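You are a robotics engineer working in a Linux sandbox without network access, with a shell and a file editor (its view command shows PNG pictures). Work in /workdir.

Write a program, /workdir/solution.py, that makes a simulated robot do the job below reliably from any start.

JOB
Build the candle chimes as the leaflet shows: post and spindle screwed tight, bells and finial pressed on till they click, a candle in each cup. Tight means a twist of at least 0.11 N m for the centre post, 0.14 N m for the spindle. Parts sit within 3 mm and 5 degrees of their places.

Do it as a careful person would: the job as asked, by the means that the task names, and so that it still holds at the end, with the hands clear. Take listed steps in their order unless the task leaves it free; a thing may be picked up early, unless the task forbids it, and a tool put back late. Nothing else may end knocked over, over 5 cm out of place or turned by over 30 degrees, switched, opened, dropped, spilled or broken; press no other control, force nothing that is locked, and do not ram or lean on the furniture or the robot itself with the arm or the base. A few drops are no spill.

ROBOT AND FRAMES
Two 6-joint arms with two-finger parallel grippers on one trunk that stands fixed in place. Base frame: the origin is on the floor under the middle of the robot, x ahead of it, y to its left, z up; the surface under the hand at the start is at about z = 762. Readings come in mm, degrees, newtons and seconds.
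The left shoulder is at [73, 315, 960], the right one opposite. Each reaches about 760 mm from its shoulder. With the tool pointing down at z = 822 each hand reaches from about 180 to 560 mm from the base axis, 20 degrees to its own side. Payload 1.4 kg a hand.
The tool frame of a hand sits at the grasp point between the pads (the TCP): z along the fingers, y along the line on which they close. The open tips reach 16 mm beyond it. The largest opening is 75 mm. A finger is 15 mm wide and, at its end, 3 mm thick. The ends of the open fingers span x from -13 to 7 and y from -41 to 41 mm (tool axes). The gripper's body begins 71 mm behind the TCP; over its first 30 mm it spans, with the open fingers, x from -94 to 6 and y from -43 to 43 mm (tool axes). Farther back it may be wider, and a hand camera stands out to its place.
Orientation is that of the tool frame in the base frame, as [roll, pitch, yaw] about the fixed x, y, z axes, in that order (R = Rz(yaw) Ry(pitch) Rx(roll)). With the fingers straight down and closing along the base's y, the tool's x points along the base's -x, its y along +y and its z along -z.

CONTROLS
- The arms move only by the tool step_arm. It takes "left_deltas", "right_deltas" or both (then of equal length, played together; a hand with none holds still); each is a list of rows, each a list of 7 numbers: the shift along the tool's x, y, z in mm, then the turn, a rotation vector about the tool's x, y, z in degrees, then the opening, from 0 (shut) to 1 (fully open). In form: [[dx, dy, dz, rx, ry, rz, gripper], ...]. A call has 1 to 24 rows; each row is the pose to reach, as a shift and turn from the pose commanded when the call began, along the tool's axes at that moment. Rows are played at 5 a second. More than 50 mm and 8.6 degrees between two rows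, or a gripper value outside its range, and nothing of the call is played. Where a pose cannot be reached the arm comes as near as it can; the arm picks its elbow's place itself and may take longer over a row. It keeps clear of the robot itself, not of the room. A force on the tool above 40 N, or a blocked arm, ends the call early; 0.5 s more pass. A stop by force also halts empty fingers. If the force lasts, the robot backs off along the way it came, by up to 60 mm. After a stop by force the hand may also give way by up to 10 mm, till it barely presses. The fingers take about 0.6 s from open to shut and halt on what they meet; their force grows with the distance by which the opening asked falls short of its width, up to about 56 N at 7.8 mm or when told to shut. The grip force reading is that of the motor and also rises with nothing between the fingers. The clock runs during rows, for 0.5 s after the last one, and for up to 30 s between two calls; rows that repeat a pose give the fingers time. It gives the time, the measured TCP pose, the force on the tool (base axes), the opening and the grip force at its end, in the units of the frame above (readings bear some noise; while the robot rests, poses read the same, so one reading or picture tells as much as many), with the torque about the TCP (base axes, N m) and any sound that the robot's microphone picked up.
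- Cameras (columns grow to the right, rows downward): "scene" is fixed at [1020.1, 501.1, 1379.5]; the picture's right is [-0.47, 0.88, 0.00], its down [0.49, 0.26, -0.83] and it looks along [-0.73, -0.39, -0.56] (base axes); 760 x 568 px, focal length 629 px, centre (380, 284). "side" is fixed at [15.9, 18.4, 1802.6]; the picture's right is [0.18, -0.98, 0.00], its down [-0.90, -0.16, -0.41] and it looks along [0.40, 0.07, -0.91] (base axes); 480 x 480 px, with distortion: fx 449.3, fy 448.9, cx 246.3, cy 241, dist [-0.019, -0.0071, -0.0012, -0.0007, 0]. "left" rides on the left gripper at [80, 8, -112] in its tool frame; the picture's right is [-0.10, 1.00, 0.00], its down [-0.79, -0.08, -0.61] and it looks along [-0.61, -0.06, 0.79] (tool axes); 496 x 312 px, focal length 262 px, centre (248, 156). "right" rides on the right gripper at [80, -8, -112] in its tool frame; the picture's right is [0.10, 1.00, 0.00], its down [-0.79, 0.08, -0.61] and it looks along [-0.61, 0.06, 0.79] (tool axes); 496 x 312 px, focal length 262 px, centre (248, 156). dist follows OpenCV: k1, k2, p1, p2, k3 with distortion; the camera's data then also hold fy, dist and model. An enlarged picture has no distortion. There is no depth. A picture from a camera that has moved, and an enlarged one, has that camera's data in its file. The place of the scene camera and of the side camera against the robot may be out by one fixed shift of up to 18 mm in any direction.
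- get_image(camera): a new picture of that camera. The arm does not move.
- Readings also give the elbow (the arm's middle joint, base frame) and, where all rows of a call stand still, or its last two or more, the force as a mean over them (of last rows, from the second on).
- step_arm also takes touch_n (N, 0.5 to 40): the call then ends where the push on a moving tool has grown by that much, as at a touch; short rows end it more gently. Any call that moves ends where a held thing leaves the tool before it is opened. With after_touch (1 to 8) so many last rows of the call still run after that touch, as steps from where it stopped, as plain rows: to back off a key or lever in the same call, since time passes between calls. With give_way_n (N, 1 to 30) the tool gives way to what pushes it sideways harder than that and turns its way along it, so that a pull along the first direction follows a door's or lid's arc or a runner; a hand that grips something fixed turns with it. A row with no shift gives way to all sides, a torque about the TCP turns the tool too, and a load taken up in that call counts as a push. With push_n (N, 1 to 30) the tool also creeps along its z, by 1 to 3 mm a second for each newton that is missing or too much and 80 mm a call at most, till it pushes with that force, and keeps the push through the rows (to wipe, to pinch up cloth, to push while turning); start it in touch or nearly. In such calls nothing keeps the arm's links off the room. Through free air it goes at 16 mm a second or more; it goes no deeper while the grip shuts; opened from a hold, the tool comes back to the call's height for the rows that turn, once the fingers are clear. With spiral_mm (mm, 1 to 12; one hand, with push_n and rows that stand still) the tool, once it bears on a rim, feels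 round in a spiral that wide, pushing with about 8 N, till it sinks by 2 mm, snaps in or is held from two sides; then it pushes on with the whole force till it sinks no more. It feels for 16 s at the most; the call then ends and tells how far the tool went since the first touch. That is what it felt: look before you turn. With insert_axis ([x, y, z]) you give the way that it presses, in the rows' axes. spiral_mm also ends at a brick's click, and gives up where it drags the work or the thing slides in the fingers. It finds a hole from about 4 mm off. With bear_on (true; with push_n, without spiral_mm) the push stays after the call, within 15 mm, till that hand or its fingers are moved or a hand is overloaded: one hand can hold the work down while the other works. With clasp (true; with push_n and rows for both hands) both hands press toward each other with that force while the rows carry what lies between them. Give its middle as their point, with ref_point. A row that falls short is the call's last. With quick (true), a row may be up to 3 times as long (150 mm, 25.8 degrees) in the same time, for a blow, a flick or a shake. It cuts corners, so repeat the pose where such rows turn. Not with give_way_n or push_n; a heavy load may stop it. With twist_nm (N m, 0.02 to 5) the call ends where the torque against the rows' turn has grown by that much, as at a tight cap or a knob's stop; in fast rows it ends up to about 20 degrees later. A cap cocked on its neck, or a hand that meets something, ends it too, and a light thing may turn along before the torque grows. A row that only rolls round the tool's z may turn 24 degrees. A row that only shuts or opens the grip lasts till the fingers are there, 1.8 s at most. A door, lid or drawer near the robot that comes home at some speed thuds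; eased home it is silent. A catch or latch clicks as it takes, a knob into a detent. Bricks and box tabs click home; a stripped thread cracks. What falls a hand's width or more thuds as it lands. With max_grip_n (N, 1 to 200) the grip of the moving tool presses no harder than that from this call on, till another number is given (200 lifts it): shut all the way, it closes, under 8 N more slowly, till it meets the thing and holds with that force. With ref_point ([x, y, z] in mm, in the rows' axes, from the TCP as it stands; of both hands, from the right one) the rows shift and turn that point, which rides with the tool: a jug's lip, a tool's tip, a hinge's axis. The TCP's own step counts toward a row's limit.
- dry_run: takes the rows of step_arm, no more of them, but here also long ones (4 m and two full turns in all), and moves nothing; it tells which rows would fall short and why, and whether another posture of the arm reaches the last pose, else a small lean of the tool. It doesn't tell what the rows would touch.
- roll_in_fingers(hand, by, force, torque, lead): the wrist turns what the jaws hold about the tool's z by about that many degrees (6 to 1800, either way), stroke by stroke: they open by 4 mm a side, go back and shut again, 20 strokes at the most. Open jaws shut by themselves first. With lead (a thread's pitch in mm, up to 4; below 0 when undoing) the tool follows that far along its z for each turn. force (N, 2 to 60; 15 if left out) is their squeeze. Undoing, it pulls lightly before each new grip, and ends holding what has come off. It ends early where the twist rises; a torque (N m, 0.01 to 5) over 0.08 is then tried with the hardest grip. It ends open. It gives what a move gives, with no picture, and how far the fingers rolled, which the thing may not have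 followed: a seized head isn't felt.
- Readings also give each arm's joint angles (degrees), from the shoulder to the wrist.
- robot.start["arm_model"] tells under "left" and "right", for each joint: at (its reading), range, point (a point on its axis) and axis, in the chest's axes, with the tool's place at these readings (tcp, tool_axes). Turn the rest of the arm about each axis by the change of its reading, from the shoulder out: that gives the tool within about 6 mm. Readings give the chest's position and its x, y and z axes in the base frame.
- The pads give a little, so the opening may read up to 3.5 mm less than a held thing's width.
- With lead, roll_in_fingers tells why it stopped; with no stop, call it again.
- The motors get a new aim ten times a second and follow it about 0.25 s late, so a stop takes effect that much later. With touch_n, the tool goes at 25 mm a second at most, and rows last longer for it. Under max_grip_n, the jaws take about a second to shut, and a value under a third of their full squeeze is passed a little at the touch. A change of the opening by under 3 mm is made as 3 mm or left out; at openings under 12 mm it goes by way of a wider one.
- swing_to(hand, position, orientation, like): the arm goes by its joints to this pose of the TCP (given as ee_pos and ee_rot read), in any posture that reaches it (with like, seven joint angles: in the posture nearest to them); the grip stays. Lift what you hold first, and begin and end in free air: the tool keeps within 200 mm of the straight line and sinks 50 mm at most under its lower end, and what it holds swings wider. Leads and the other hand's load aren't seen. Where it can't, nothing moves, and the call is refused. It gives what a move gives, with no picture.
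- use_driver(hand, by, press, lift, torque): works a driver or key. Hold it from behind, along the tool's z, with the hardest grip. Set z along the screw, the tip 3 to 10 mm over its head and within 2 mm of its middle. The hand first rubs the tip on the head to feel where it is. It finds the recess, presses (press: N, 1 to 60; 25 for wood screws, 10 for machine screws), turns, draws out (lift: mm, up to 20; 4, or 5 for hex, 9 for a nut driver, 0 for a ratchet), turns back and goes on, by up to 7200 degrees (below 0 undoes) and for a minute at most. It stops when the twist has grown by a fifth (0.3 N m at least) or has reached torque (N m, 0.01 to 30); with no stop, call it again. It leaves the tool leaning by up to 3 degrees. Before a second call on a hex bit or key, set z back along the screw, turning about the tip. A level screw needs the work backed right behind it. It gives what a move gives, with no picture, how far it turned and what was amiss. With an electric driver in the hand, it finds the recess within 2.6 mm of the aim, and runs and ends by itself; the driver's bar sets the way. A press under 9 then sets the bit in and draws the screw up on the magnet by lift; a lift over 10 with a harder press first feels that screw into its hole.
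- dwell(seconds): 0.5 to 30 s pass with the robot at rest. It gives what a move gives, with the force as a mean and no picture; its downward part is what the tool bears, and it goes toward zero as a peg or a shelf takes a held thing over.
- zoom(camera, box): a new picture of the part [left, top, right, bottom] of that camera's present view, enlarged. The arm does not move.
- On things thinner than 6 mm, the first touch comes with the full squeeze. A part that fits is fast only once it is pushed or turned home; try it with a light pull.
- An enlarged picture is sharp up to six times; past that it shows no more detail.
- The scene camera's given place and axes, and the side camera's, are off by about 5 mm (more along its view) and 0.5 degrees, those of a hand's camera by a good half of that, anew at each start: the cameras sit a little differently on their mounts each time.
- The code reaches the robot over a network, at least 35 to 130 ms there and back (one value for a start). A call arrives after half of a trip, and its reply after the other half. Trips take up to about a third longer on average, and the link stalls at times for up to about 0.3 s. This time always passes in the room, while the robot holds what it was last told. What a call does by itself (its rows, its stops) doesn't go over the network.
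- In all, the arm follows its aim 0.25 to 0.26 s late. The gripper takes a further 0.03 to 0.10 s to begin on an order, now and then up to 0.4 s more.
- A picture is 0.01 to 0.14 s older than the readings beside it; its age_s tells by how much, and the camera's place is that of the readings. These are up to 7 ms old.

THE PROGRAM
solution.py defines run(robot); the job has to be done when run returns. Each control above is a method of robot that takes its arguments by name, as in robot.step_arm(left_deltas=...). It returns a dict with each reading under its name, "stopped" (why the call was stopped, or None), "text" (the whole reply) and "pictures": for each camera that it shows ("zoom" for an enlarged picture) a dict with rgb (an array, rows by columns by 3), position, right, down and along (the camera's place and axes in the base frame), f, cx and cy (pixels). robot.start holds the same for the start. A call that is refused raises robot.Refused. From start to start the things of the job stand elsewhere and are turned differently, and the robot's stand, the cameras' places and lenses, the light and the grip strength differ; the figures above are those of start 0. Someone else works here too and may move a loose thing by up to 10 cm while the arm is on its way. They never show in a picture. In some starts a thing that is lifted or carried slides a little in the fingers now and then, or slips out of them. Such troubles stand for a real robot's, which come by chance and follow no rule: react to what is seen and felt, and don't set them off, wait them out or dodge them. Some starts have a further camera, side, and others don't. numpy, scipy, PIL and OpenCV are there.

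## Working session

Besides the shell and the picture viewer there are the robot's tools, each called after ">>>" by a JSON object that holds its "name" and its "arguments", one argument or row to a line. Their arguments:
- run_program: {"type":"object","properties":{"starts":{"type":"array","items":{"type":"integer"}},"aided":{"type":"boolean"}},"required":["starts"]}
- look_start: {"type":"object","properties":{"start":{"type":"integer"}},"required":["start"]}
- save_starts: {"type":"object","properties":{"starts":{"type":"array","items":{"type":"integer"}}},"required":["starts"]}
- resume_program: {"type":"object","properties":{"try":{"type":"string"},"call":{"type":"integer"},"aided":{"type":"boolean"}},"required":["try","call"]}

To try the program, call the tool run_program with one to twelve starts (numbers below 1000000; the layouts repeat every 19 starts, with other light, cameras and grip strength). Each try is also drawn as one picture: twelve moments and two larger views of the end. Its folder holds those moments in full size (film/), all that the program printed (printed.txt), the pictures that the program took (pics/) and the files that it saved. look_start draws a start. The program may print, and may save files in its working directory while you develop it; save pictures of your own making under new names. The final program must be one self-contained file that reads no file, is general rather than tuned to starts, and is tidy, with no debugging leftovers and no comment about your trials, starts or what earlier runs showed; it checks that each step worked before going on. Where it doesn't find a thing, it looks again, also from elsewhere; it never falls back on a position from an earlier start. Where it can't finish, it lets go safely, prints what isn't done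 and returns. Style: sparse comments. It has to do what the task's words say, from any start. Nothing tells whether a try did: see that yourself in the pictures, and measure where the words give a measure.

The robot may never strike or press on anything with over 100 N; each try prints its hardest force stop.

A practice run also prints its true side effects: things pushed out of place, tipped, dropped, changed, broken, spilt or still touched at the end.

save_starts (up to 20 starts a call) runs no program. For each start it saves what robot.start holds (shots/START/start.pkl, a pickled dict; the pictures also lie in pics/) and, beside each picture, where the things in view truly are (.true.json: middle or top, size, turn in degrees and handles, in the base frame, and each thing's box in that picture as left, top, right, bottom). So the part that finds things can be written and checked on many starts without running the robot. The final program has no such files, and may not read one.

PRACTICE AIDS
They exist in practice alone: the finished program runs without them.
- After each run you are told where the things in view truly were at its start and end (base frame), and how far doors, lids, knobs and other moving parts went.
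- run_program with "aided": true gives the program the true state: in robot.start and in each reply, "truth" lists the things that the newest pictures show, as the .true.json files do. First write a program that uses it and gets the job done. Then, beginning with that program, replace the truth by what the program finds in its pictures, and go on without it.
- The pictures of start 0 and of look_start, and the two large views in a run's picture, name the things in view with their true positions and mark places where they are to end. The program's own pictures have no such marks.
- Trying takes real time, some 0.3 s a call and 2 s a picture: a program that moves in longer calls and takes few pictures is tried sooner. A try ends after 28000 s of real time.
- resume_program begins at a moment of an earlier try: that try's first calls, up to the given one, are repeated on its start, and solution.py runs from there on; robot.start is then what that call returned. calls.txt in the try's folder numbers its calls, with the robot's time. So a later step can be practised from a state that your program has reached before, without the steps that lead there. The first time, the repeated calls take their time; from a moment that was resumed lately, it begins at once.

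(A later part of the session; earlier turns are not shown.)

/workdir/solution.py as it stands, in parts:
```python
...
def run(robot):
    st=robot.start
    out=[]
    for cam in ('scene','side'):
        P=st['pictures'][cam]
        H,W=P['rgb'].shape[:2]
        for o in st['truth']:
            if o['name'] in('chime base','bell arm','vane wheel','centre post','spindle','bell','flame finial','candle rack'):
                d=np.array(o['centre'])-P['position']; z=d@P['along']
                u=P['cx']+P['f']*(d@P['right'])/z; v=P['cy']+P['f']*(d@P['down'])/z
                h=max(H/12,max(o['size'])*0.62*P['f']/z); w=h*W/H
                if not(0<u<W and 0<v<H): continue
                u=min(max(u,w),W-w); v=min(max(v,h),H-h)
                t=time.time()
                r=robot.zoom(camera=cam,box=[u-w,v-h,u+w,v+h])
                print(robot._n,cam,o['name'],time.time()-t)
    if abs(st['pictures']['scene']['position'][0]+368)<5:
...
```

```bash
cd /workdir; mkdir -p tools; cat > tools/mont.py <<'E'
import sys, cv2, numpy as np
def mont(files,out,cols=2,w=760):
    ims=[]
    for f in files:
        im=cv2.imread(f) if isinstance(f,str) else f
        im=cv2.resize(im,(w,int(im.shape[0]*w/im.shape[1])),interpolation=cv2.INTER_AREA if w<im.shape[1] else cv2.INTER_CUBIC)
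        if isinstance(f,str): cv2.putText(im,f.split('/')[-1][:-4],(3,12),0,0.4,(0,160,0),1)
        ims.append(im)
    h=max(i.shape[0] for i in ims)
    ims=[np.pad(i,((0,h-i.shape[0]),(0,0),(0,0))) for i in ims]
    while len(ims)%cols: ims.append(np.zeros_like(ims[0]))
    cv2.imwrite(out,np.vstack([np.hstack(ims[i:i+cols]) for i in range(0,len(ims),cols)]))
if __name__=='__main__':
    mont(sys.argv[4:],sys.argv[1],int(sys.argv[2]),int(sys.argv[3]))
E
ls runs/003_start12/pics | tail -14; python3 tools/mont.py /tmp/m.png 2 760 runs/003_start12/pics/0{19,20,21,22}_zoom.png
```

```text
018_zoom.json
018_zoom.png
019_zoom.json
019_zoom.png
020_zoom.json
020_zoom.png
021_zoom.json
021_zoom.png
022_zoom.json
022_zoom.png
023_zoom.json
023_zoom.png
028_zoom.json
028_zoom.png
```

View /tmp/m.png

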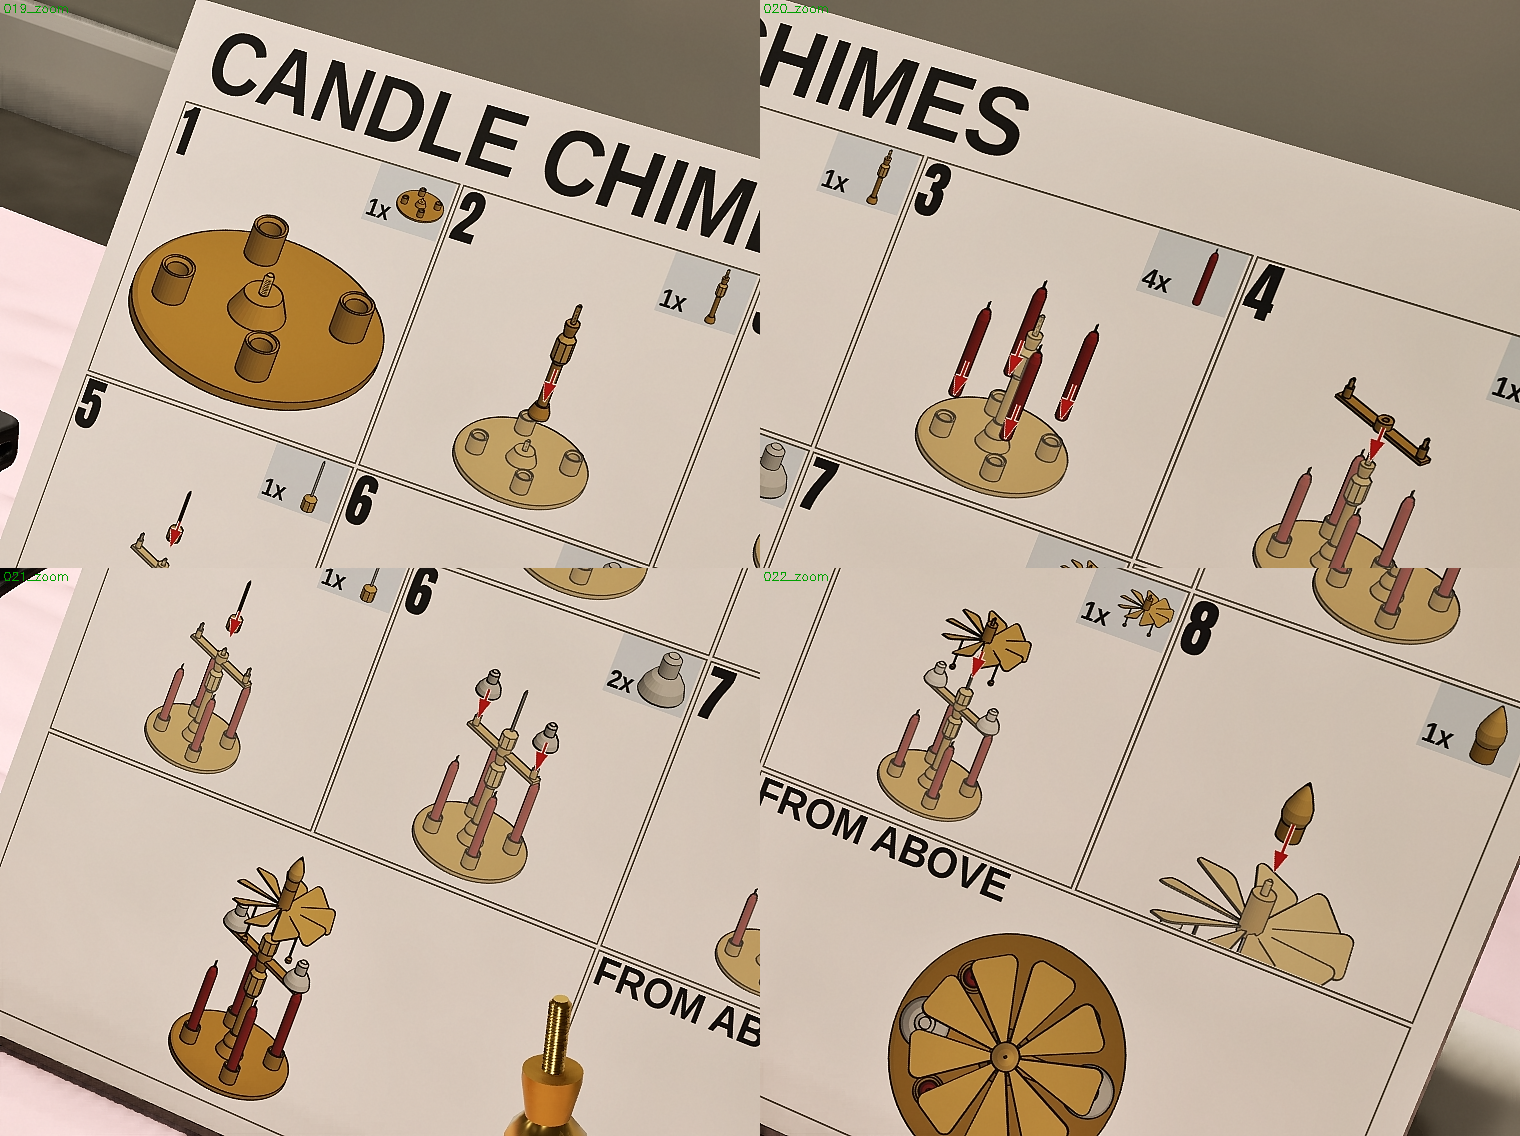

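```bash
cd /workdir; grep -E "^[0-9]+ (scene|side)" runs/003_start10/printed.txt | cut -c1-30 | tr '\n' ';'; python3 tools/mont.py /tmp/m.png 4 480 runs/003_start10/pics/01[0-8]_zoom.png runs/003_start4/pics/01[0-6]_zoom.png
```

```text
2 scene chime base 1.465366601;3 scene bell arm 1.33912181854;4 scene vane wheel 1.222057580;5 scene centre post 1.25287175;6 scene spindle 1.598161220550;7 scene bell 1.467614412307739;8 scene bell 2.041456937789917;9 scene flame finial 1.6231834;10 scene candle rack 2.2315199;11 side chime base 1.301035642;12 side bell arm 1.48140478134;13 side vane wheel 1.338520526;14 side centre post 1.22662115;15 side spindle 1.036219358444;16 side bell 1.013886690139770;17 side bell 0.867696523666381;18 side flame finial 1.2892925;19 side candle rack 1.10847234;
```

View /tmp/m.png

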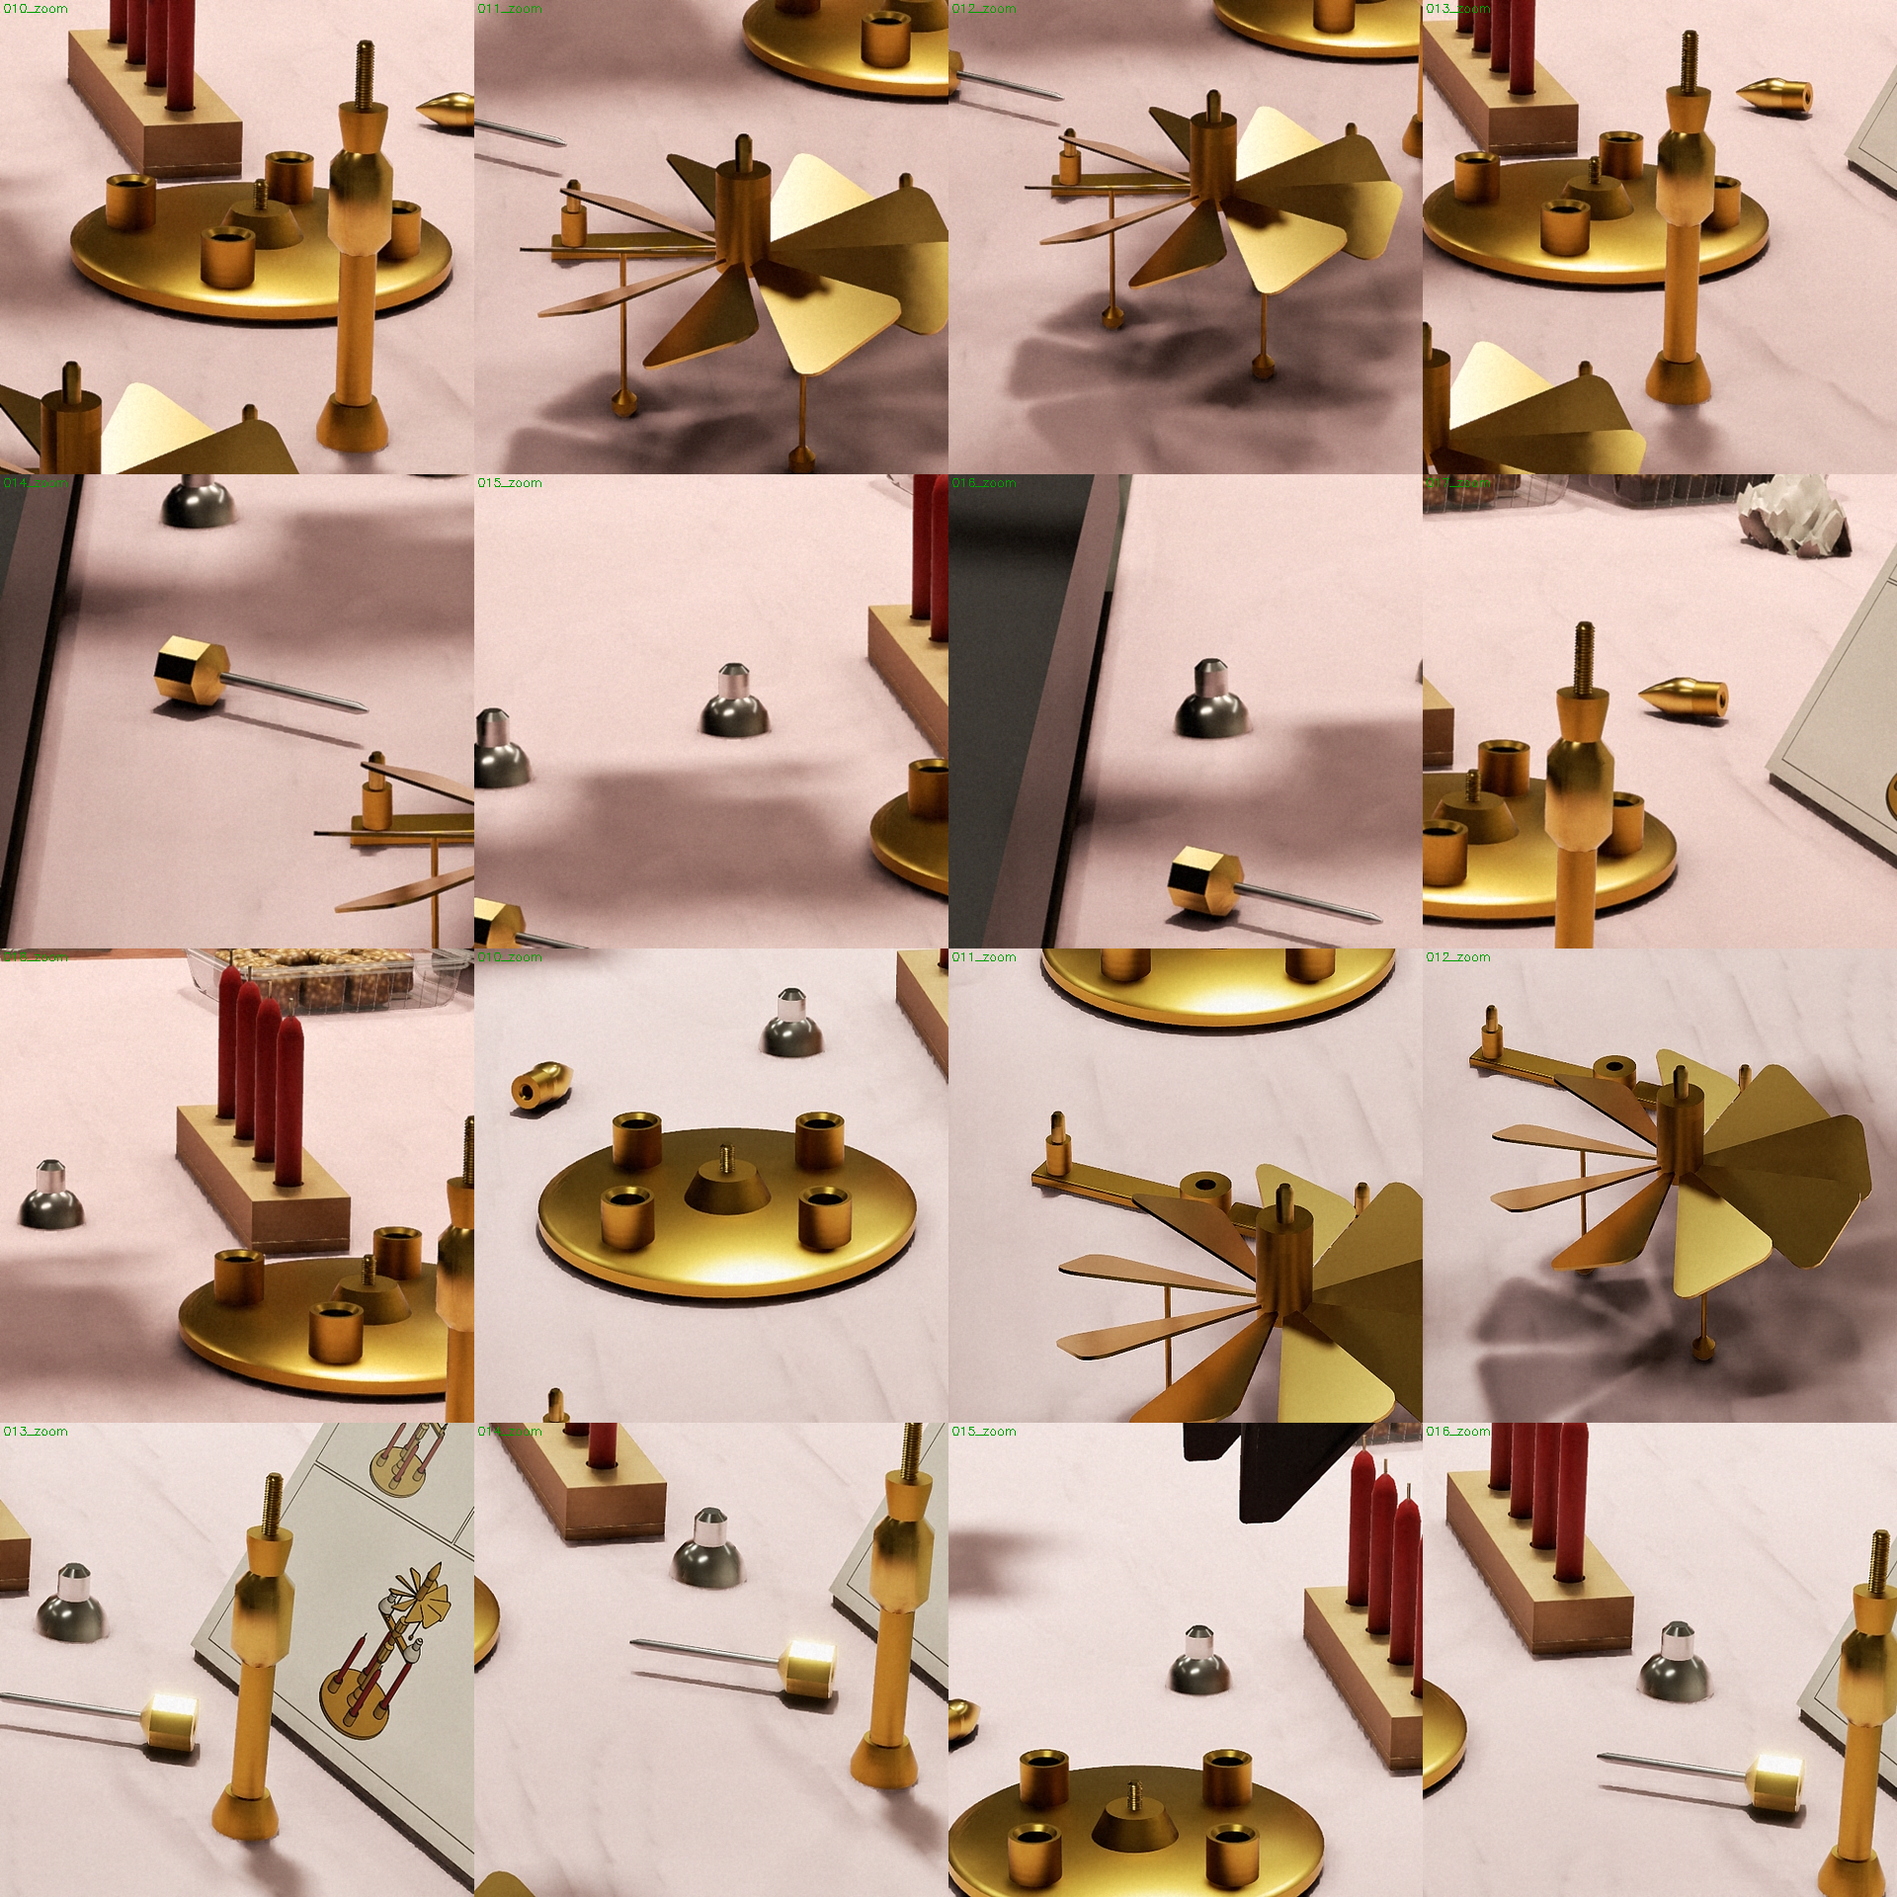

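```bash
cd /workdir; cat > tools/rect.py <<'E'
import json, numpy as np, cv2, pickle, sys
def load(f):
    j=json.load(open(f[:-4]+'.json')); j={k:(np.array(v) if isinstance(v,list) else v) for k,v in j.items()}
    j['rgb']=cv2.imread(f)[...,::-1].copy(); return j
def rect(P,o,U,V,ur,vr,s=8,grid=5):
    us=np.arange(ur[0],ur[1],1/s); vs=np.arange(vr[1],vr[0],-1/s)
    X=o+us[None,:,None]*U+vs[:,None,None]*V-P['position']
    z=X@P['along']; u=P['cx']+P['f']*(X@P['right'])/z; v=P['cy']+P['f']*(X@P['down'])/z
    im=cv2.remap(P['rgb'],u.astype('f4')-.5,v.astype('f4')-.5,cv2.INTER_CUBIC)[...,::-1].copy()
    im=(255*(im/255.)**0.7).astype('u1')
    g=im.copy()
    for a in range(int(np.ceil(ur[0]/grid))*grid,int(ur[1]),grid):
        x=int((a-ur[0])*s); cv2.line(g,(x,0),(x,im.shape[0]),(255,80,0),1)
    for a in range(int(np.ceil(vr[0]/grid))*grid,int(vr[1]),grid):
        y=int((vr[1]-a)*s); cv2.line(g,(0,y),(im.shape[1],y),(255,80,0),1)
    im=cv2.addWeighted(im,.7,g,.3,0)
    for a in range(int(np.ceil(ur[0]/10))*10,int(ur[1]),10): cv2.putText(im,str(a),(int((a-ur[0])*s),10),0,.35,(0,90,0))
    for a in range(int(np.ceil(vr[0]/10))*10,int(vr[1]),10): cv2.putText(im,str(a),(0,int((vr[1]-a)*s)),0,.35,(0,90,0))
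    return im
def upright(P,o,ur,vr,s=8):
    d=np.array(o)-P['position']; d[2]=0; d/=np.linalg.norm(d)
    return rect(P,np.array(o,float),np.cross(d,[0,0,1]),np.array([0,0,1.]),ur,vr,s)
E
python3 - <<'E'
import sys; sys.path.insert(0,'/workdir/tools')
from rect import *
d='/workdir/runs/003_start10/pics/'
a=upright(load(d+'013_zoom.png'),[424,-171,762],(-35,35),(-20,150),6)
b=upright(load(d+'012_zoom.png'),[307,-314,762],(-80,80),(-50,120),6)
cv2.imwrite('/tmp/m.png',np.hstack([a,b]))
E
```

```text
(no output)
```

View /tmp/m.png

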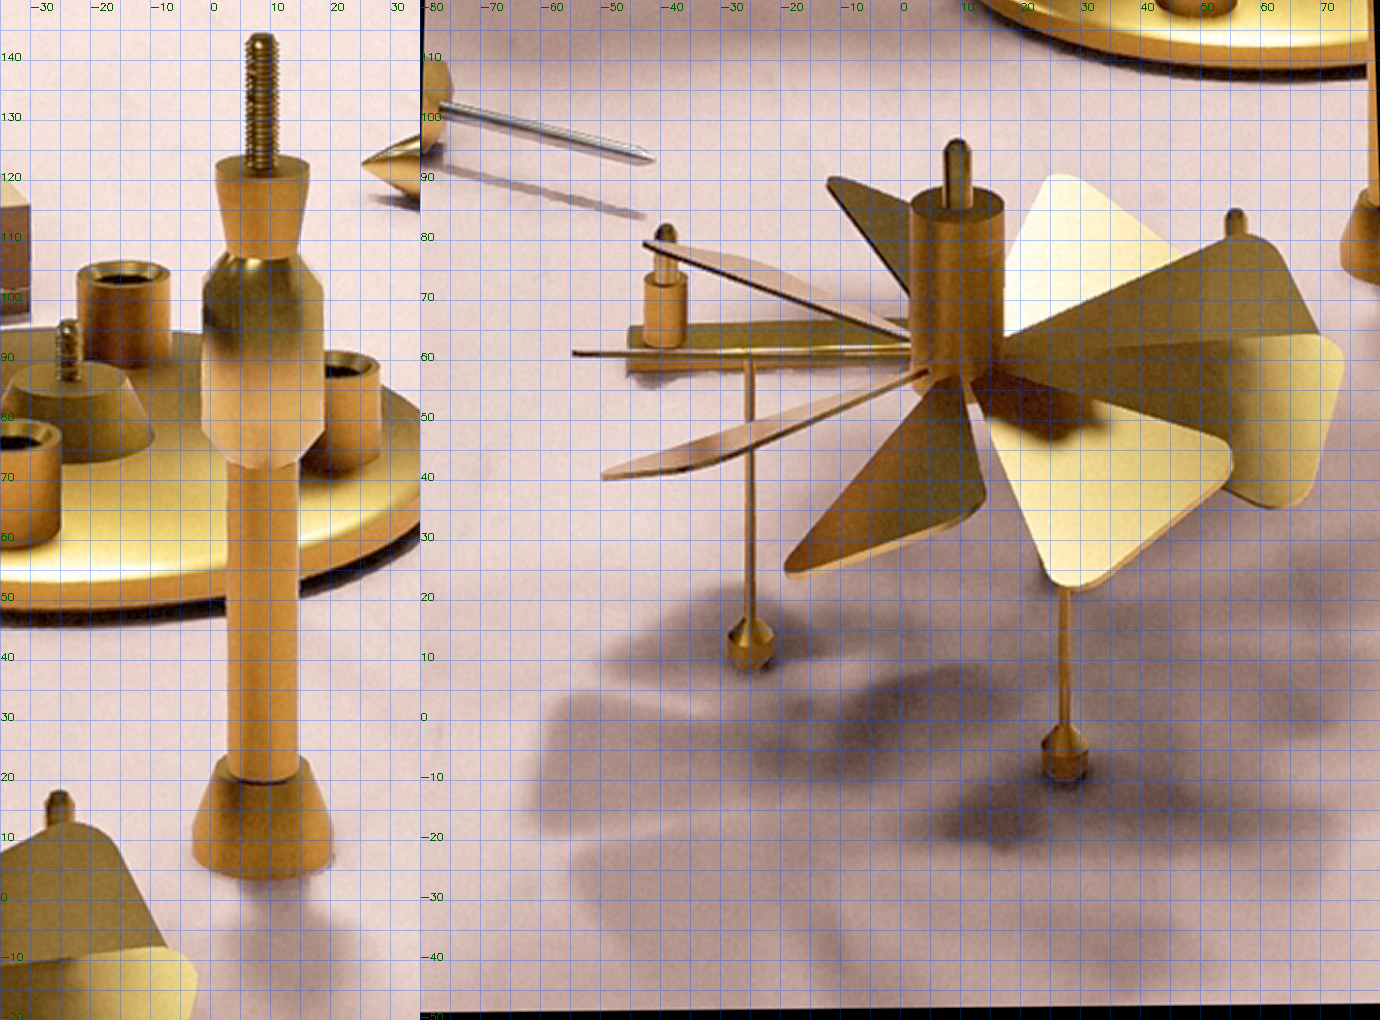

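```bash
cd /workdir; mkdir -p src exp; cat > src/geom.py <<'E'
import numpy as np
import cv2
from scipy.spatial.transform import Rotation

TABLE = 762.0
UP = np.array([0.0, 0.0, 1.0])


def unit(v):
    v = np.asarray(v, float)
    return v / max(np.linalg.norm(v), 1e-12)


def rot(vector):
    return cv2.Rodrigues(np.asarray(vector, float).reshape(3))[0]


def rotvec(R):
    return Rotation.from_matrix(R).as_rotvec()


def yaw_rot(degrees):
    return rot(UP * np.radians(degrees))


def pose(p=(0, 0, 0), R=None):
    T = np.eye(4)
    T[:3, 3] = p
    if R is not None:
        T[:3, :3] = R
    return T


def inv(T):
    return pose(-T[:3, :3].T @ T[:3, 3], T[:3, :3].T)


def apply(T, points):
    return np.asarray(points, float) @ T[:3, :3].T + T[:3, 3]


def shifted(T, v):
    return pose(T[:3, 3] + v, T[:3, :3])


def wrap(a, period=360.0):
    return (a + period / 2) % period - period / 2


def heading(v):
    return float(np.degrees(np.arctan2(v[1], v[0])))


def level(degrees):
    return np.array([np.cos(np.radians(degrees)), np.sin(np.radians(degrees)), 0.0])


def tool_rot(yaw, pitch=0.0):
    """Fingers down with the camera behind them, leaned by pitch toward the heading yaw."""
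    return yaw_rot(yaw) @ rot([0, -np.radians(pitch), 0]) @ np.diag([-1.0, 1.0, -1.0])
E
cat > exp/basic.py <<'E'
import pickle, time
class Kin:
    def __init__(s, m, chest):
        idx=[0,1,3,4,5,6]
        s.at=np.radians(np.array(m['at'])[idx]); s.lim=np.radians(np.array(m['range'])[idx])
        s.pt=np.array(m['point'])[idx]+chest; s.ax=np.array([unit(a) for a in np.array(m['axis'])[idx]])
        s.home=pose(np.array(m['tcp'])+chest, Rotation.from_matrix(np.array(m['tool_axes']).T).as_matrix())
    def fk(s,q,jac=False):
        T=np.eye(4); A=[];P=[]
        for i in range(6):
            A.append(T[:3,:3]@s.ax[i]); P.append(apply(T,s.pt[i]))
            R=rot(s.ax[i]*(q[i]-s.at[i])); T=T@pose(s.pt[i]-R@s.pt[i],R)
        T=T@s.home
        if jac:
            A=np.array(A);P=np.array(P)
            return T,np.vstack([np.cross(A,T[:3,3]-P).T,A.T]),P
        return T
    def ik(s,T,q):
        q=q.copy()
        for it in range(60):
            C,J,_=s.fk(q,True)
            e=np.r_[T[:3,3]-C[:3,3],200*rotvec(T[:3,:3]@C[:3,:3].T)]
            if np.abs(e).max()<0.02: return q
            J=J.copy(); J[3:]*=200
            d=np.linalg.solve(J.T@J+25*np.eye(6),J.T@e)
            q=np.clip(q+d*min(1,.4/np.abs(d).max()),s.lim[:,0],s.lim[:,1])
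        return None
class Bot:
    def __init__(s,robot):
        s.r=robot; s.last=robot.start; s.log=[]
        s.kin={h:Kin(robot.start['arm_model'][h],np.array([0,0,960.])) for h in('left','right')}
        s.grip={'left':1.,'right':1.}
        s.truth=robot.start.get('truth')
        s.f=open('log.txt','w')
    def say(s,*a): print(*a,file=s.f,flush=True)
    def T(s,h): return pose(s.last[h+'_ee_pos'],Rotation.from_euler('xyz',s.last[h+'_ee_rot'],degrees=True).as_matrix())
    def q(s,h): return np.radians(np.array(s.last[h+'_joint angles'])[[0,1,3,4,5,6]])
    def step(s,h,rows,**kw):
        s.last=s.r.step_arm(**{h+'_deltas':[[float(x) for x in r] for r in rows]},**kw); s.grip[h]=rows[-1][6]
        s.log.append(('step',h,rows,kw,{k:v for k,v in s.last.items() if k!='pictures'}))
        return s.last
    def move(s,h,T,speed=40,turn=8,hold=1,grip=None,**kw):
        while True:
            D=inv(s.T(h))@T; w=np.degrees(rotvec(D[:3,:3])); d=D[:3,3]
            n=max(1,int(np.ceil(max(np.linalg.norm(d)/speed,np.linalg.norm(w)/turn))))
            g=s.grip[h] if grip is None else grip
            rows=[[*(d*k/n),*(w*k/n),g] for k in range(1,n+1)]
            if n+hold<=24: return s.step(h,rows+[rows[-1]]*hold,**kw)
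            s.step(h,rows[:20],**kw)
    def pic(s,cam,box=None,tag=''):
        r=s.r.get_image(camera=cam) if box is None else s.r.zoom(camera=cam,box=[float(b) for b in box])
        P=r['pictures']['zoom' if box is not None else cam]
        s.log.append(('pic',cam,tag,s.r._n,{k:v for k,v in P.items()},{k:v for k,v in s.last.items() if k!='pictures'}))
        return P
    def true(s,name,k=0): return [o for o in s.truth if o['name']==name][k]
    def save(s): pickle.dump((dict(s.r.start),s.log),open('log.pkl','wb'))
CAM={'left':np.array([80,8,-112.]),'right':np.array([80,-8,-112.])}
E
cat > exp/e1.py <<'E'
def run(robot):
    b=Bot(robot)
    try:
        B=np.array(b.true('chime base')['centre']); B[2]=TABLE+15
        b.pic('scene')
        b.move('right',pose([230,-480,1000],tool_rot(-20,0)))
        b.move('left',pose([230,480,1000],tool_rot(20,0)))
        for h,sg in(('left',1),('right',-1)):
            S=np.array([60,300*sg,0]); az=heading(B-S)
            for dyaw,pitch,dist,off in [(0,0,260,14),(0,0,330,14),(45,0,300,14),(90,0,300,14),(-45,0,300,14),(-90,0,300,14),(0,0,300,14),(0,20,320,14),(0,35,340,14),(30,20,320,14),(-30,20,320,14),(0,-12,300,14),(0,0,300,22),(0,0,300,14)]:
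                R=tool_rot(az+dyaw,pitch)
                a=np.radians(37.6-off); look=R@np.array([-np.sin(a),0,np.cos(a)])
                T=pose(B-look*dist-R@CAM[h],R)
                T[2,3]=max(T[2,3],925)
                q=b.kin[h].ik(T,b.q(h))
                if q is None or np.any(q<b.kin[h].lim[:,0]+.03) or np.any(q>b.kin[h].lim[:,1]-.03): b.say('skip',h,dyaw,pitch); continue
                b.move(h,T)
                b.say(h,dyaw,pitch,np.round((b.T(h)[:3,3]-T[:3,3]),1),np.round(np.degrees(rotvec(b.T(h)[:3,:3]@T[:3,:3].T)),1),np.round(b.kin[h].fk(b.q(h))[:3,3]-b.T(h)[:3,3],1),b.last['stopped'])
                b.pic(h,tag='survey')
            for ax in range(3):
                for d in (.5,.5,.5,1,1,-.5,-.5,-.5,-1,-1,-2,2):
                    row=[0]*6+[1]; row[ax]=d; p0=b.T(h)
                    b.step(h,[row,row])
                    b.say('small',ax,d,np.round((inv(p0)@b.T(h))[:3,3],1),b.last[h+'_contact_force'])
                    if h=='left' and ax<2: b.pic(h,box=[124,0,372,156],tag='small')
            for g in (0.6,0.3,0.0):
                b.step(h,[[0]*6+[g]]*4); b.say(g,b.last[h+'_opening'],b.last[h+'_gripper_force'])
                b.pic(h,tag='grip')
            b.move(h,pose([230,480*sg,1000],tool_rot(20*sg,0)),grip=1)
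    finally:
        b.save()
E
cat src/geom.py exp/basic.py exp/e1.py > solution.py
```

```text
(no output)
```

>>> {"name": "run_program", "arguments": {
  "starts": [0,4,10,13,16,2],
  "aided": true
}}

```text
start 0: the program ran to its end; ended at 130 s after 147 calls; force stops 0; side effects: none; picture: runs/004_start0/film.png
truly, at the start (base frame, mm): chime base middle [395.0, 82.0, 779.0], turned 172.0 degrees; chime candle middle [421.0, 399.0, 818.0], turned -74.0 degrees; chime candle middle [433.0, 356.0, 818.0], turned -74.0 degrees; chime candle middle [446.0, 312.0, 818.0], turned -74.0 degrees; chime candle middle [459.0, 269.0, 818.0], turned -74.0 degrees; bell arm middle [316.0, -45.0, 775.0], turned 3.0 degrees; vane wheel middle [454.0, -249.0, 806.0], turned 93.0 degrees; centre post middle [447.0, -90.0, 830.0], turned -113.0 degrees; spindle middle [296.0, -197.0, 773.0], turned -92.0 degrees; bell middle [277.0, 417.0, 777.0], turned 88.0 degrees; bell middle [247.0, 166.0, 777.0], turned 32.0 degrees; flame finial middle [379.0, 467.0, 771.0], turned -7.0 degrees; candle rack middle [440.0, 334.0, 775.0], turned -74.0 degrees; leaflet middle [661.0, 81.0, 895.0], turned -107.0 degrees
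truly, at the end (base frame, mm): chime base middle [395.0, 82.0, 779.0], turned 172.0 degrees; chime candle middle [421.0, 399.0, 818.0], turned -74.0 degrees; chime candle middle [433.0, 356.0, 818.0], turned -74.0 degrees; chime candle middle [446.0, 312.0, 818.0], turned -74.0 degrees; chime candle middle [459.0, 269.0, 818.0], turned -74.0 degrees; bell arm middle [316.0, -45.0, 775.0], turned 3.0 degrees; vane wheel middle [454.0, -249.0, 806.0], turned 93.0 degrees; centre post middle [447.0, -90.0, 830.0], turned -113.0 degrees; spindle middle [296.0, -197.0, 773.0], turned -92.0 degrees; bell middle [277.0, 417.0, 777.0], turned 88.0 degrees; bell middle [247.0, 166.0, 777.0], turned 32.0 degrees; flame finial middle [379.0, 467.0, 771.0], turned -7.0 degrees; travel candle middle [20.0, -520.0, 758.0], turned -168.0 degrees; candle rack middle [440.0, 334.0, 775.0], turned -74.0 degrees; tea light box middle [30.0, -620.0, 757.0], turned 178.0 degrees; matchbox middle [-85.0, -620.0, 749.0], turned -174.0 degrees

start 4: the program ran to its end; ended at 147 s after 163 calls; force stops 0; side effects: none; picture: runs/004_start4/film.png
truly, at the start (base frame, mm): chime base middle [303.0, 36.0, 779.0], turned -99.0 degrees; chime candle middle [453.0, 273.0, 818.0], turned -90.0 degrees; chime candle middle [453.0, 228.0, 818.0], turned -90.0 degrees; chime candle middle [453.0, 183.0, 818.0], turned -90.0 degrees; chime candle middle [453.0, 138.0, 818.0], turned -90.0 degrees; bell arm middle [268.0, -178.0, 775.0], turned 147.0 degrees; vane wheel middle [273.0, -310.0, 806.0], turned -86.0 degrees; centre post middle [490.0, -121.0, 830.0], turned -93.0 degrees; spindle middle [458.0, -40.0, 773.0], turned 125.0 degrees; bell middle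 [363.0, 233.0, 777.0], turned -156.0 degrees; bell middle [482.0, 64.0, 777.0], turned -26.0 degrees; flame finial middle [239.0, 181.0, 771.0], turned 54.0 degrees; leaflet middle [646.0, -168.0, 895.0], turned -83.0 degrees; candle rack middle [453.0, 206.0, 775.0], turned -90.0 degrees
truly, at the end (base frame, mm): chime base middle [303.0, 36.0, 779.0], turned -99.0 degrees; chime candle middle [453.0, 273.0, 818.0], turned -90.0 degrees; chime candle middle [453.0, 228.0, 818.0], turned -90.0 degrees; chime candle middle [453.0, 183.0, 818.0], turned -90.0 degrees; chime candle middle [453.0, 138.0, 818.0], turned -90.0 degrees; bell arm middle [268.0, -178.0, 775.0], turned 147.0 degrees; vane wheel middle [273.0, -310.0, 806.0], turned -86.0 degrees; centre post middle [490.0, -121.0, 830.0], turned -93.0 degrees; spindle middle [458.0, -40.0, 773.0], turned 125.0 degrees; bell middle [363.0, 233.0, 777.0], turned -156.0 degrees; bell middle [482.0, 64.0, 777.0], turned -26.0 degrees; flame finial middle [239.0, 181.0, 771.0], turned 54.0 degrees; travel candle middle [20.0, -620.0, 758.0], turned -168.0 degrees; tea light box middle [30.0, -720.0, 757.0], turned 178.0 degrees; votive box middle [-85.0, -620.0, 761.0], turned 176.0 degrees; candle rack middle [453.0, 206.0, 775.0], turned -90.0 degrees

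start 10: the program ran to its end; ended at 121 s after 131 calls; force stops 0; side effects: none; picture: runs/004_start10/film.png
truly, at the start (base frame, mm): chime base middle [434.0, 12.0, 779.0], turned 19.0 degrees; chime candle middle [423.0, 290.0, 818.0], turned -88.0 degrees; chime candle middle [425.0, 245.0, 818.0], turned -88.0 degrees; chime candle middle [427.0, 200.0, 818.0], turned -88.0 degrees; chime candle middle [428.0, 155.0, 818.0], turned -88.0 degrees; bell arm middle [323.0, -198.0, 775.0], turned -4.0 degrees; vane wheel middle [307.0, -314.0, 806.0], turned -70.0 degrees; centre post middle [424.0, -171.0, 830.0], turned -127.0 degrees; spindle middle [236.0, -98.0, 773.0], turned -73.0 degrees; bell middle [320.0, 193.0, 777.0], turned 92.0 degrees; bell middle [212.0, 130.0, 777.0], turned 55.0 degrees; flame finial middle [574.0, 193.0, 771.0], turned 141.0 degrees; candle rack middle [426.0, 223.0, 775.0], turned -88.0 degrees; leaflet middle [696.0, -108.0, 895.0], turned -84.0 degrees
truly, at the end (base frame, mm): chime base middle [434.0, 12.0, 779.0], turned 19.0 degrees; chime candle middle [423.0, 290.0, 818.0], turned -88.0 degrees; chime candle middle [425.0, 245.0, 818.0], turned -88.0 degrees; chime candle middle [427.0, 200.0, 818.0], turned -88.0 degrees; chime candle middle [428.0, 155.0, 818.0], turned -88.0 degrees; bell arm middle [323.0, -198.0, 775.0], turned -4.0 degrees; vane wheel middle [307.0, -314.0, 806.0], turned -70.0 degrees; centre post middle [424.0, -171.0, 830.0], turned -127.0 degrees; spindle middle [236.0, -98.0, 773.0], turned -73.0 degrees; bell middle [320.0, 193.0, 777.0], turned 92.0 degrees; bell middle [212.0, 130.0, 777.0], turned 55.0 degrees; flame finial middle [574.0, 193.0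, 771.0], turned 141.0 degrees; candle rack middle [426.0, 223.0, 775.0], turned -88.0 degrees; flapjack middle [523.0, 694.0, 779.0], turned -171.0 degrees

start 13: the program ran to its end; ended at 128 s after 135 calls; force stops 0; side effects: none; picture: runs/004_start13/film.png
truly, at the start (base frame, mm): chime base middle [417.0, 8.0, 779.0], turned 165.0 degrees; chime candle middle [438.0, 322.0, 818.0], turned -92.0 degrees; chime candle middle [436.0, 277.0, 818.0], turned -92.0 degrees; chime candle middle [435.0, 232.0, 818.0], turned -92.0 degrees; chime candle middle [434.0, 187.0, 818.0], turned -92.0 degrees; bell arm middle [274.0, -20.0, 775.0], turned -78.0 degrees; vane wheel middle [440.0, -292.0, 806.0], turned 64.0 degrees; centre post middle [405.0, -139.0, 830.0], turned -101.0 degrees; spindle middle [284.0, -240.0, 773.0], turned 168.0 degrees; bell middle [343.0, 207.0, 777.0], turned -141.0 degrees; bell middle [556.0, 233.0, 777.0], turned 60.0 degrees; flame finial middle [406.0, 495.0, 771.0], turned -165.0 degrees; candle rack middle [436.0, 255.0, 775.0], turned -92.0 degrees; flapjack middle [523.0, 744.0, 779.0], turned -170.0 degrees
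truly, at the end (base frame, mm): chime base middle [417.0, 8.0, 779.0], turned 165.0 degrees; chime candle middle [438.0, 322.0, 818.0], turned -92.0 degrees; chime candle middle [436.0, 277.0, 818.0], turned -92.0 degrees; chime candle middle [435.0, 232.0, 818.0], turned -92.0 degrees; chime candle middle [434.0, 187.0, 818.0], turned -92.0 degrees; bell arm middle [274.0, -20.0, 775.0], turned -78.0 degrees; vane wheel middle [440.0, -292.0, 806.0], turned 64.0 degrees; centre post middle [405.0, -139.0, 830.0], turned -101.0 degrees; spindle middle [284.0, -240.0, 773.0], turned 168.0 degrees; bell middle [343.0, 207.0, 777.0], turned -141.0 degrees; bell middle [556.0, 233.0, 777.0], turned 60.0 degrees; flame finial middle [406.0, 495.0, 771.0], turned -165.0 degrees; travel candle middle [20.0, -570.0, 758.0], turned -168.0 degrees; candle rack middle [436.0, 255.0, 775.0], turned -92.0 degrees; tea light box middle [30.0, -670.0, 757.0], turned 178.0 degrees; votive box middle [-85.0, -570.0, 761.0], turned 176.0 degrees

start 16: the program ran to its end; ended at 118 s after 129 calls; force stops 0; side effects: none; picture: runs/004_start16/film.png
truly, at the start (base frame, mm): chime base middle [455.0, 27.0, 779.0], turned 92.0 degrees; chime candle middle [491.0, 434.0, 818.0], turned -75.0 degrees; chime candle middle [502.0, 391.0, 818.0], turned -75.0 degrees; chime candle middle [513.0, 347.0, 818.0], turned -75.0 degrees; chime candle middle [525.0, 304.0, 818.0], turned -75.0 degrees; bell arm middle [302.0, -181.0, 775.0], turned 71.0 degrees; vane wheel middle [461.0, -255.0, 806.0], turned 177.0 degrees; centre post middle [513.0, -132.0, 830.0], turned -88.0 degrees; spindle middle [349.0, 166.0, 773.0], turned -138.0 degrees; bell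 middle [262.0, 211.0, 777.0], turned -38.0 degrees; bell middle [419.0, 404.0, 777.0], turned -142.0 degrees; flame finial middle [475.0, 210.0, 771.0], turned -68.0 degrees; candle rack middle [508.0, 369.0, 775.0], turned -75.0 degrees
truly, at the end (base frame, mm): chime base middle [455.0, 27.0, 779.0], turned 92.0 degrees; chime candle middle [491.0, 434.0, 818.0], turned -75.0 degrees; chime candle middle [502.0, 391.0, 818.0], turned -75.0 degrees; chime candle middle [513.0, 347.0, 818.0], turned -75.0 degrees; chime candle middle [525.0, 304.0, 818.0], turned -75.0 degrees; bell arm middle [302.0, -181.0, 775.0], turned 71.0 degrees; vane wheel middle [461.0, -255.0, 806.0], turned 177.0 degrees; centre post middle [513.0, -132.0, 830.0], turned -88.0 degrees; spindle middle [349.0, 166.0, 773.0], turned -138.0 degrees; bell middle [262.0, 211.0, 777.0], turned -38.0 degrees; bell middle [419.0, 404.0, 777.0], turned -142.0 degrees; flame finial middle [475.0, 210.0, 771.0], turned -68.0 degrees; travel candle middle [70.0, -520.0, 758.0], turned -168.0 degrees; tea light box middle [80.0, -620.0, 757.0], turned 178.0 degrees; votive box middle [-35.0, -520.0, 761.0], turned 176.0 degrees; candle rack middle [508.0, 369.0, 775.0], turned -75.0 degrees

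start 2: the program ran to its end; ended at 152 s after 163 calls; force stops 0; side effects: none; picture: runs/004_start2/film.png
truly, at the start (base frame, mm): chime base middle [311.0, 26.0, 779.0], turned -85.0 degrees; chime candle middle [291.0, 319.0, 818.0], turned -87.0 degrees; chime candle middle [293.0, 274.0, 818.0], turned -87.0 degrees; chime candle middle [295.0, 229.0, 818.0], turned -87.0 degrees; chime candle middle [297.0, 184.0, 818.0], turned -87.0 degrees; bell arm middle [202.0, -203.0, 775.0], turned -83.0 degrees; vane wheel middle [384.0, -224.0, 806.0], turned 112.0 degrees; centre post middle [336.0, -90.0, 830.0], turned -105.0 degrees; spindle middle [463.0, -3.0, 773.0], turned -142.0 degrees; bell middle [361.0, 393.0, 777.0], turned -21.0 degrees; bell middle [486.0, 495.0, 777.0], turned -176.0 degrees; flame finial middle [272.0, 396.0, 771.0], turned 22.0 degrees; candle rack middle [294.0, 251.0, 775.0], turned -87.0 degrees; leaflet middle [620.0, 14.0, 895.0], turned -85.0 degrees
truly, at the end (base frame, mm): chime base middle [311.0, 26.0, 779.0], turned -85.0 degrees; chime candle middle [291.0, 319.0, 818.0], turned -87.0 degrees; chime candle middle [293.0, 274.0, 818.0], turned -87.0 degrees; chime candle middle [295.0, 229.0, 818.0], turned -87.0 degrees; chime candle middle [297.0, 184.0, 818.0], turned -87.0 degrees; bell arm middle [202.0, -203.0, 775.0], turned -83.0 degrees; vane wheel middle [384.0, -224.0, 806.0], turned 112.0 degrees; centre post middle [336.0, -90.0, 830.0], turned -105.0 degrees; spindle middle [463.0, -3.0, 773.0], turned -142.0 degrees; bell middle [361.0, 393.0, 777.0], turned -21.0 degrees; bell middle [486.0, 495.0, 777.0], turned -176.0 degrees; flame finial middle [272.0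, 396.0, 771.0], turned 22.0 degrees; candle rack middle [294.0, 251.0, 775.0], turned -87.0 degrees
```

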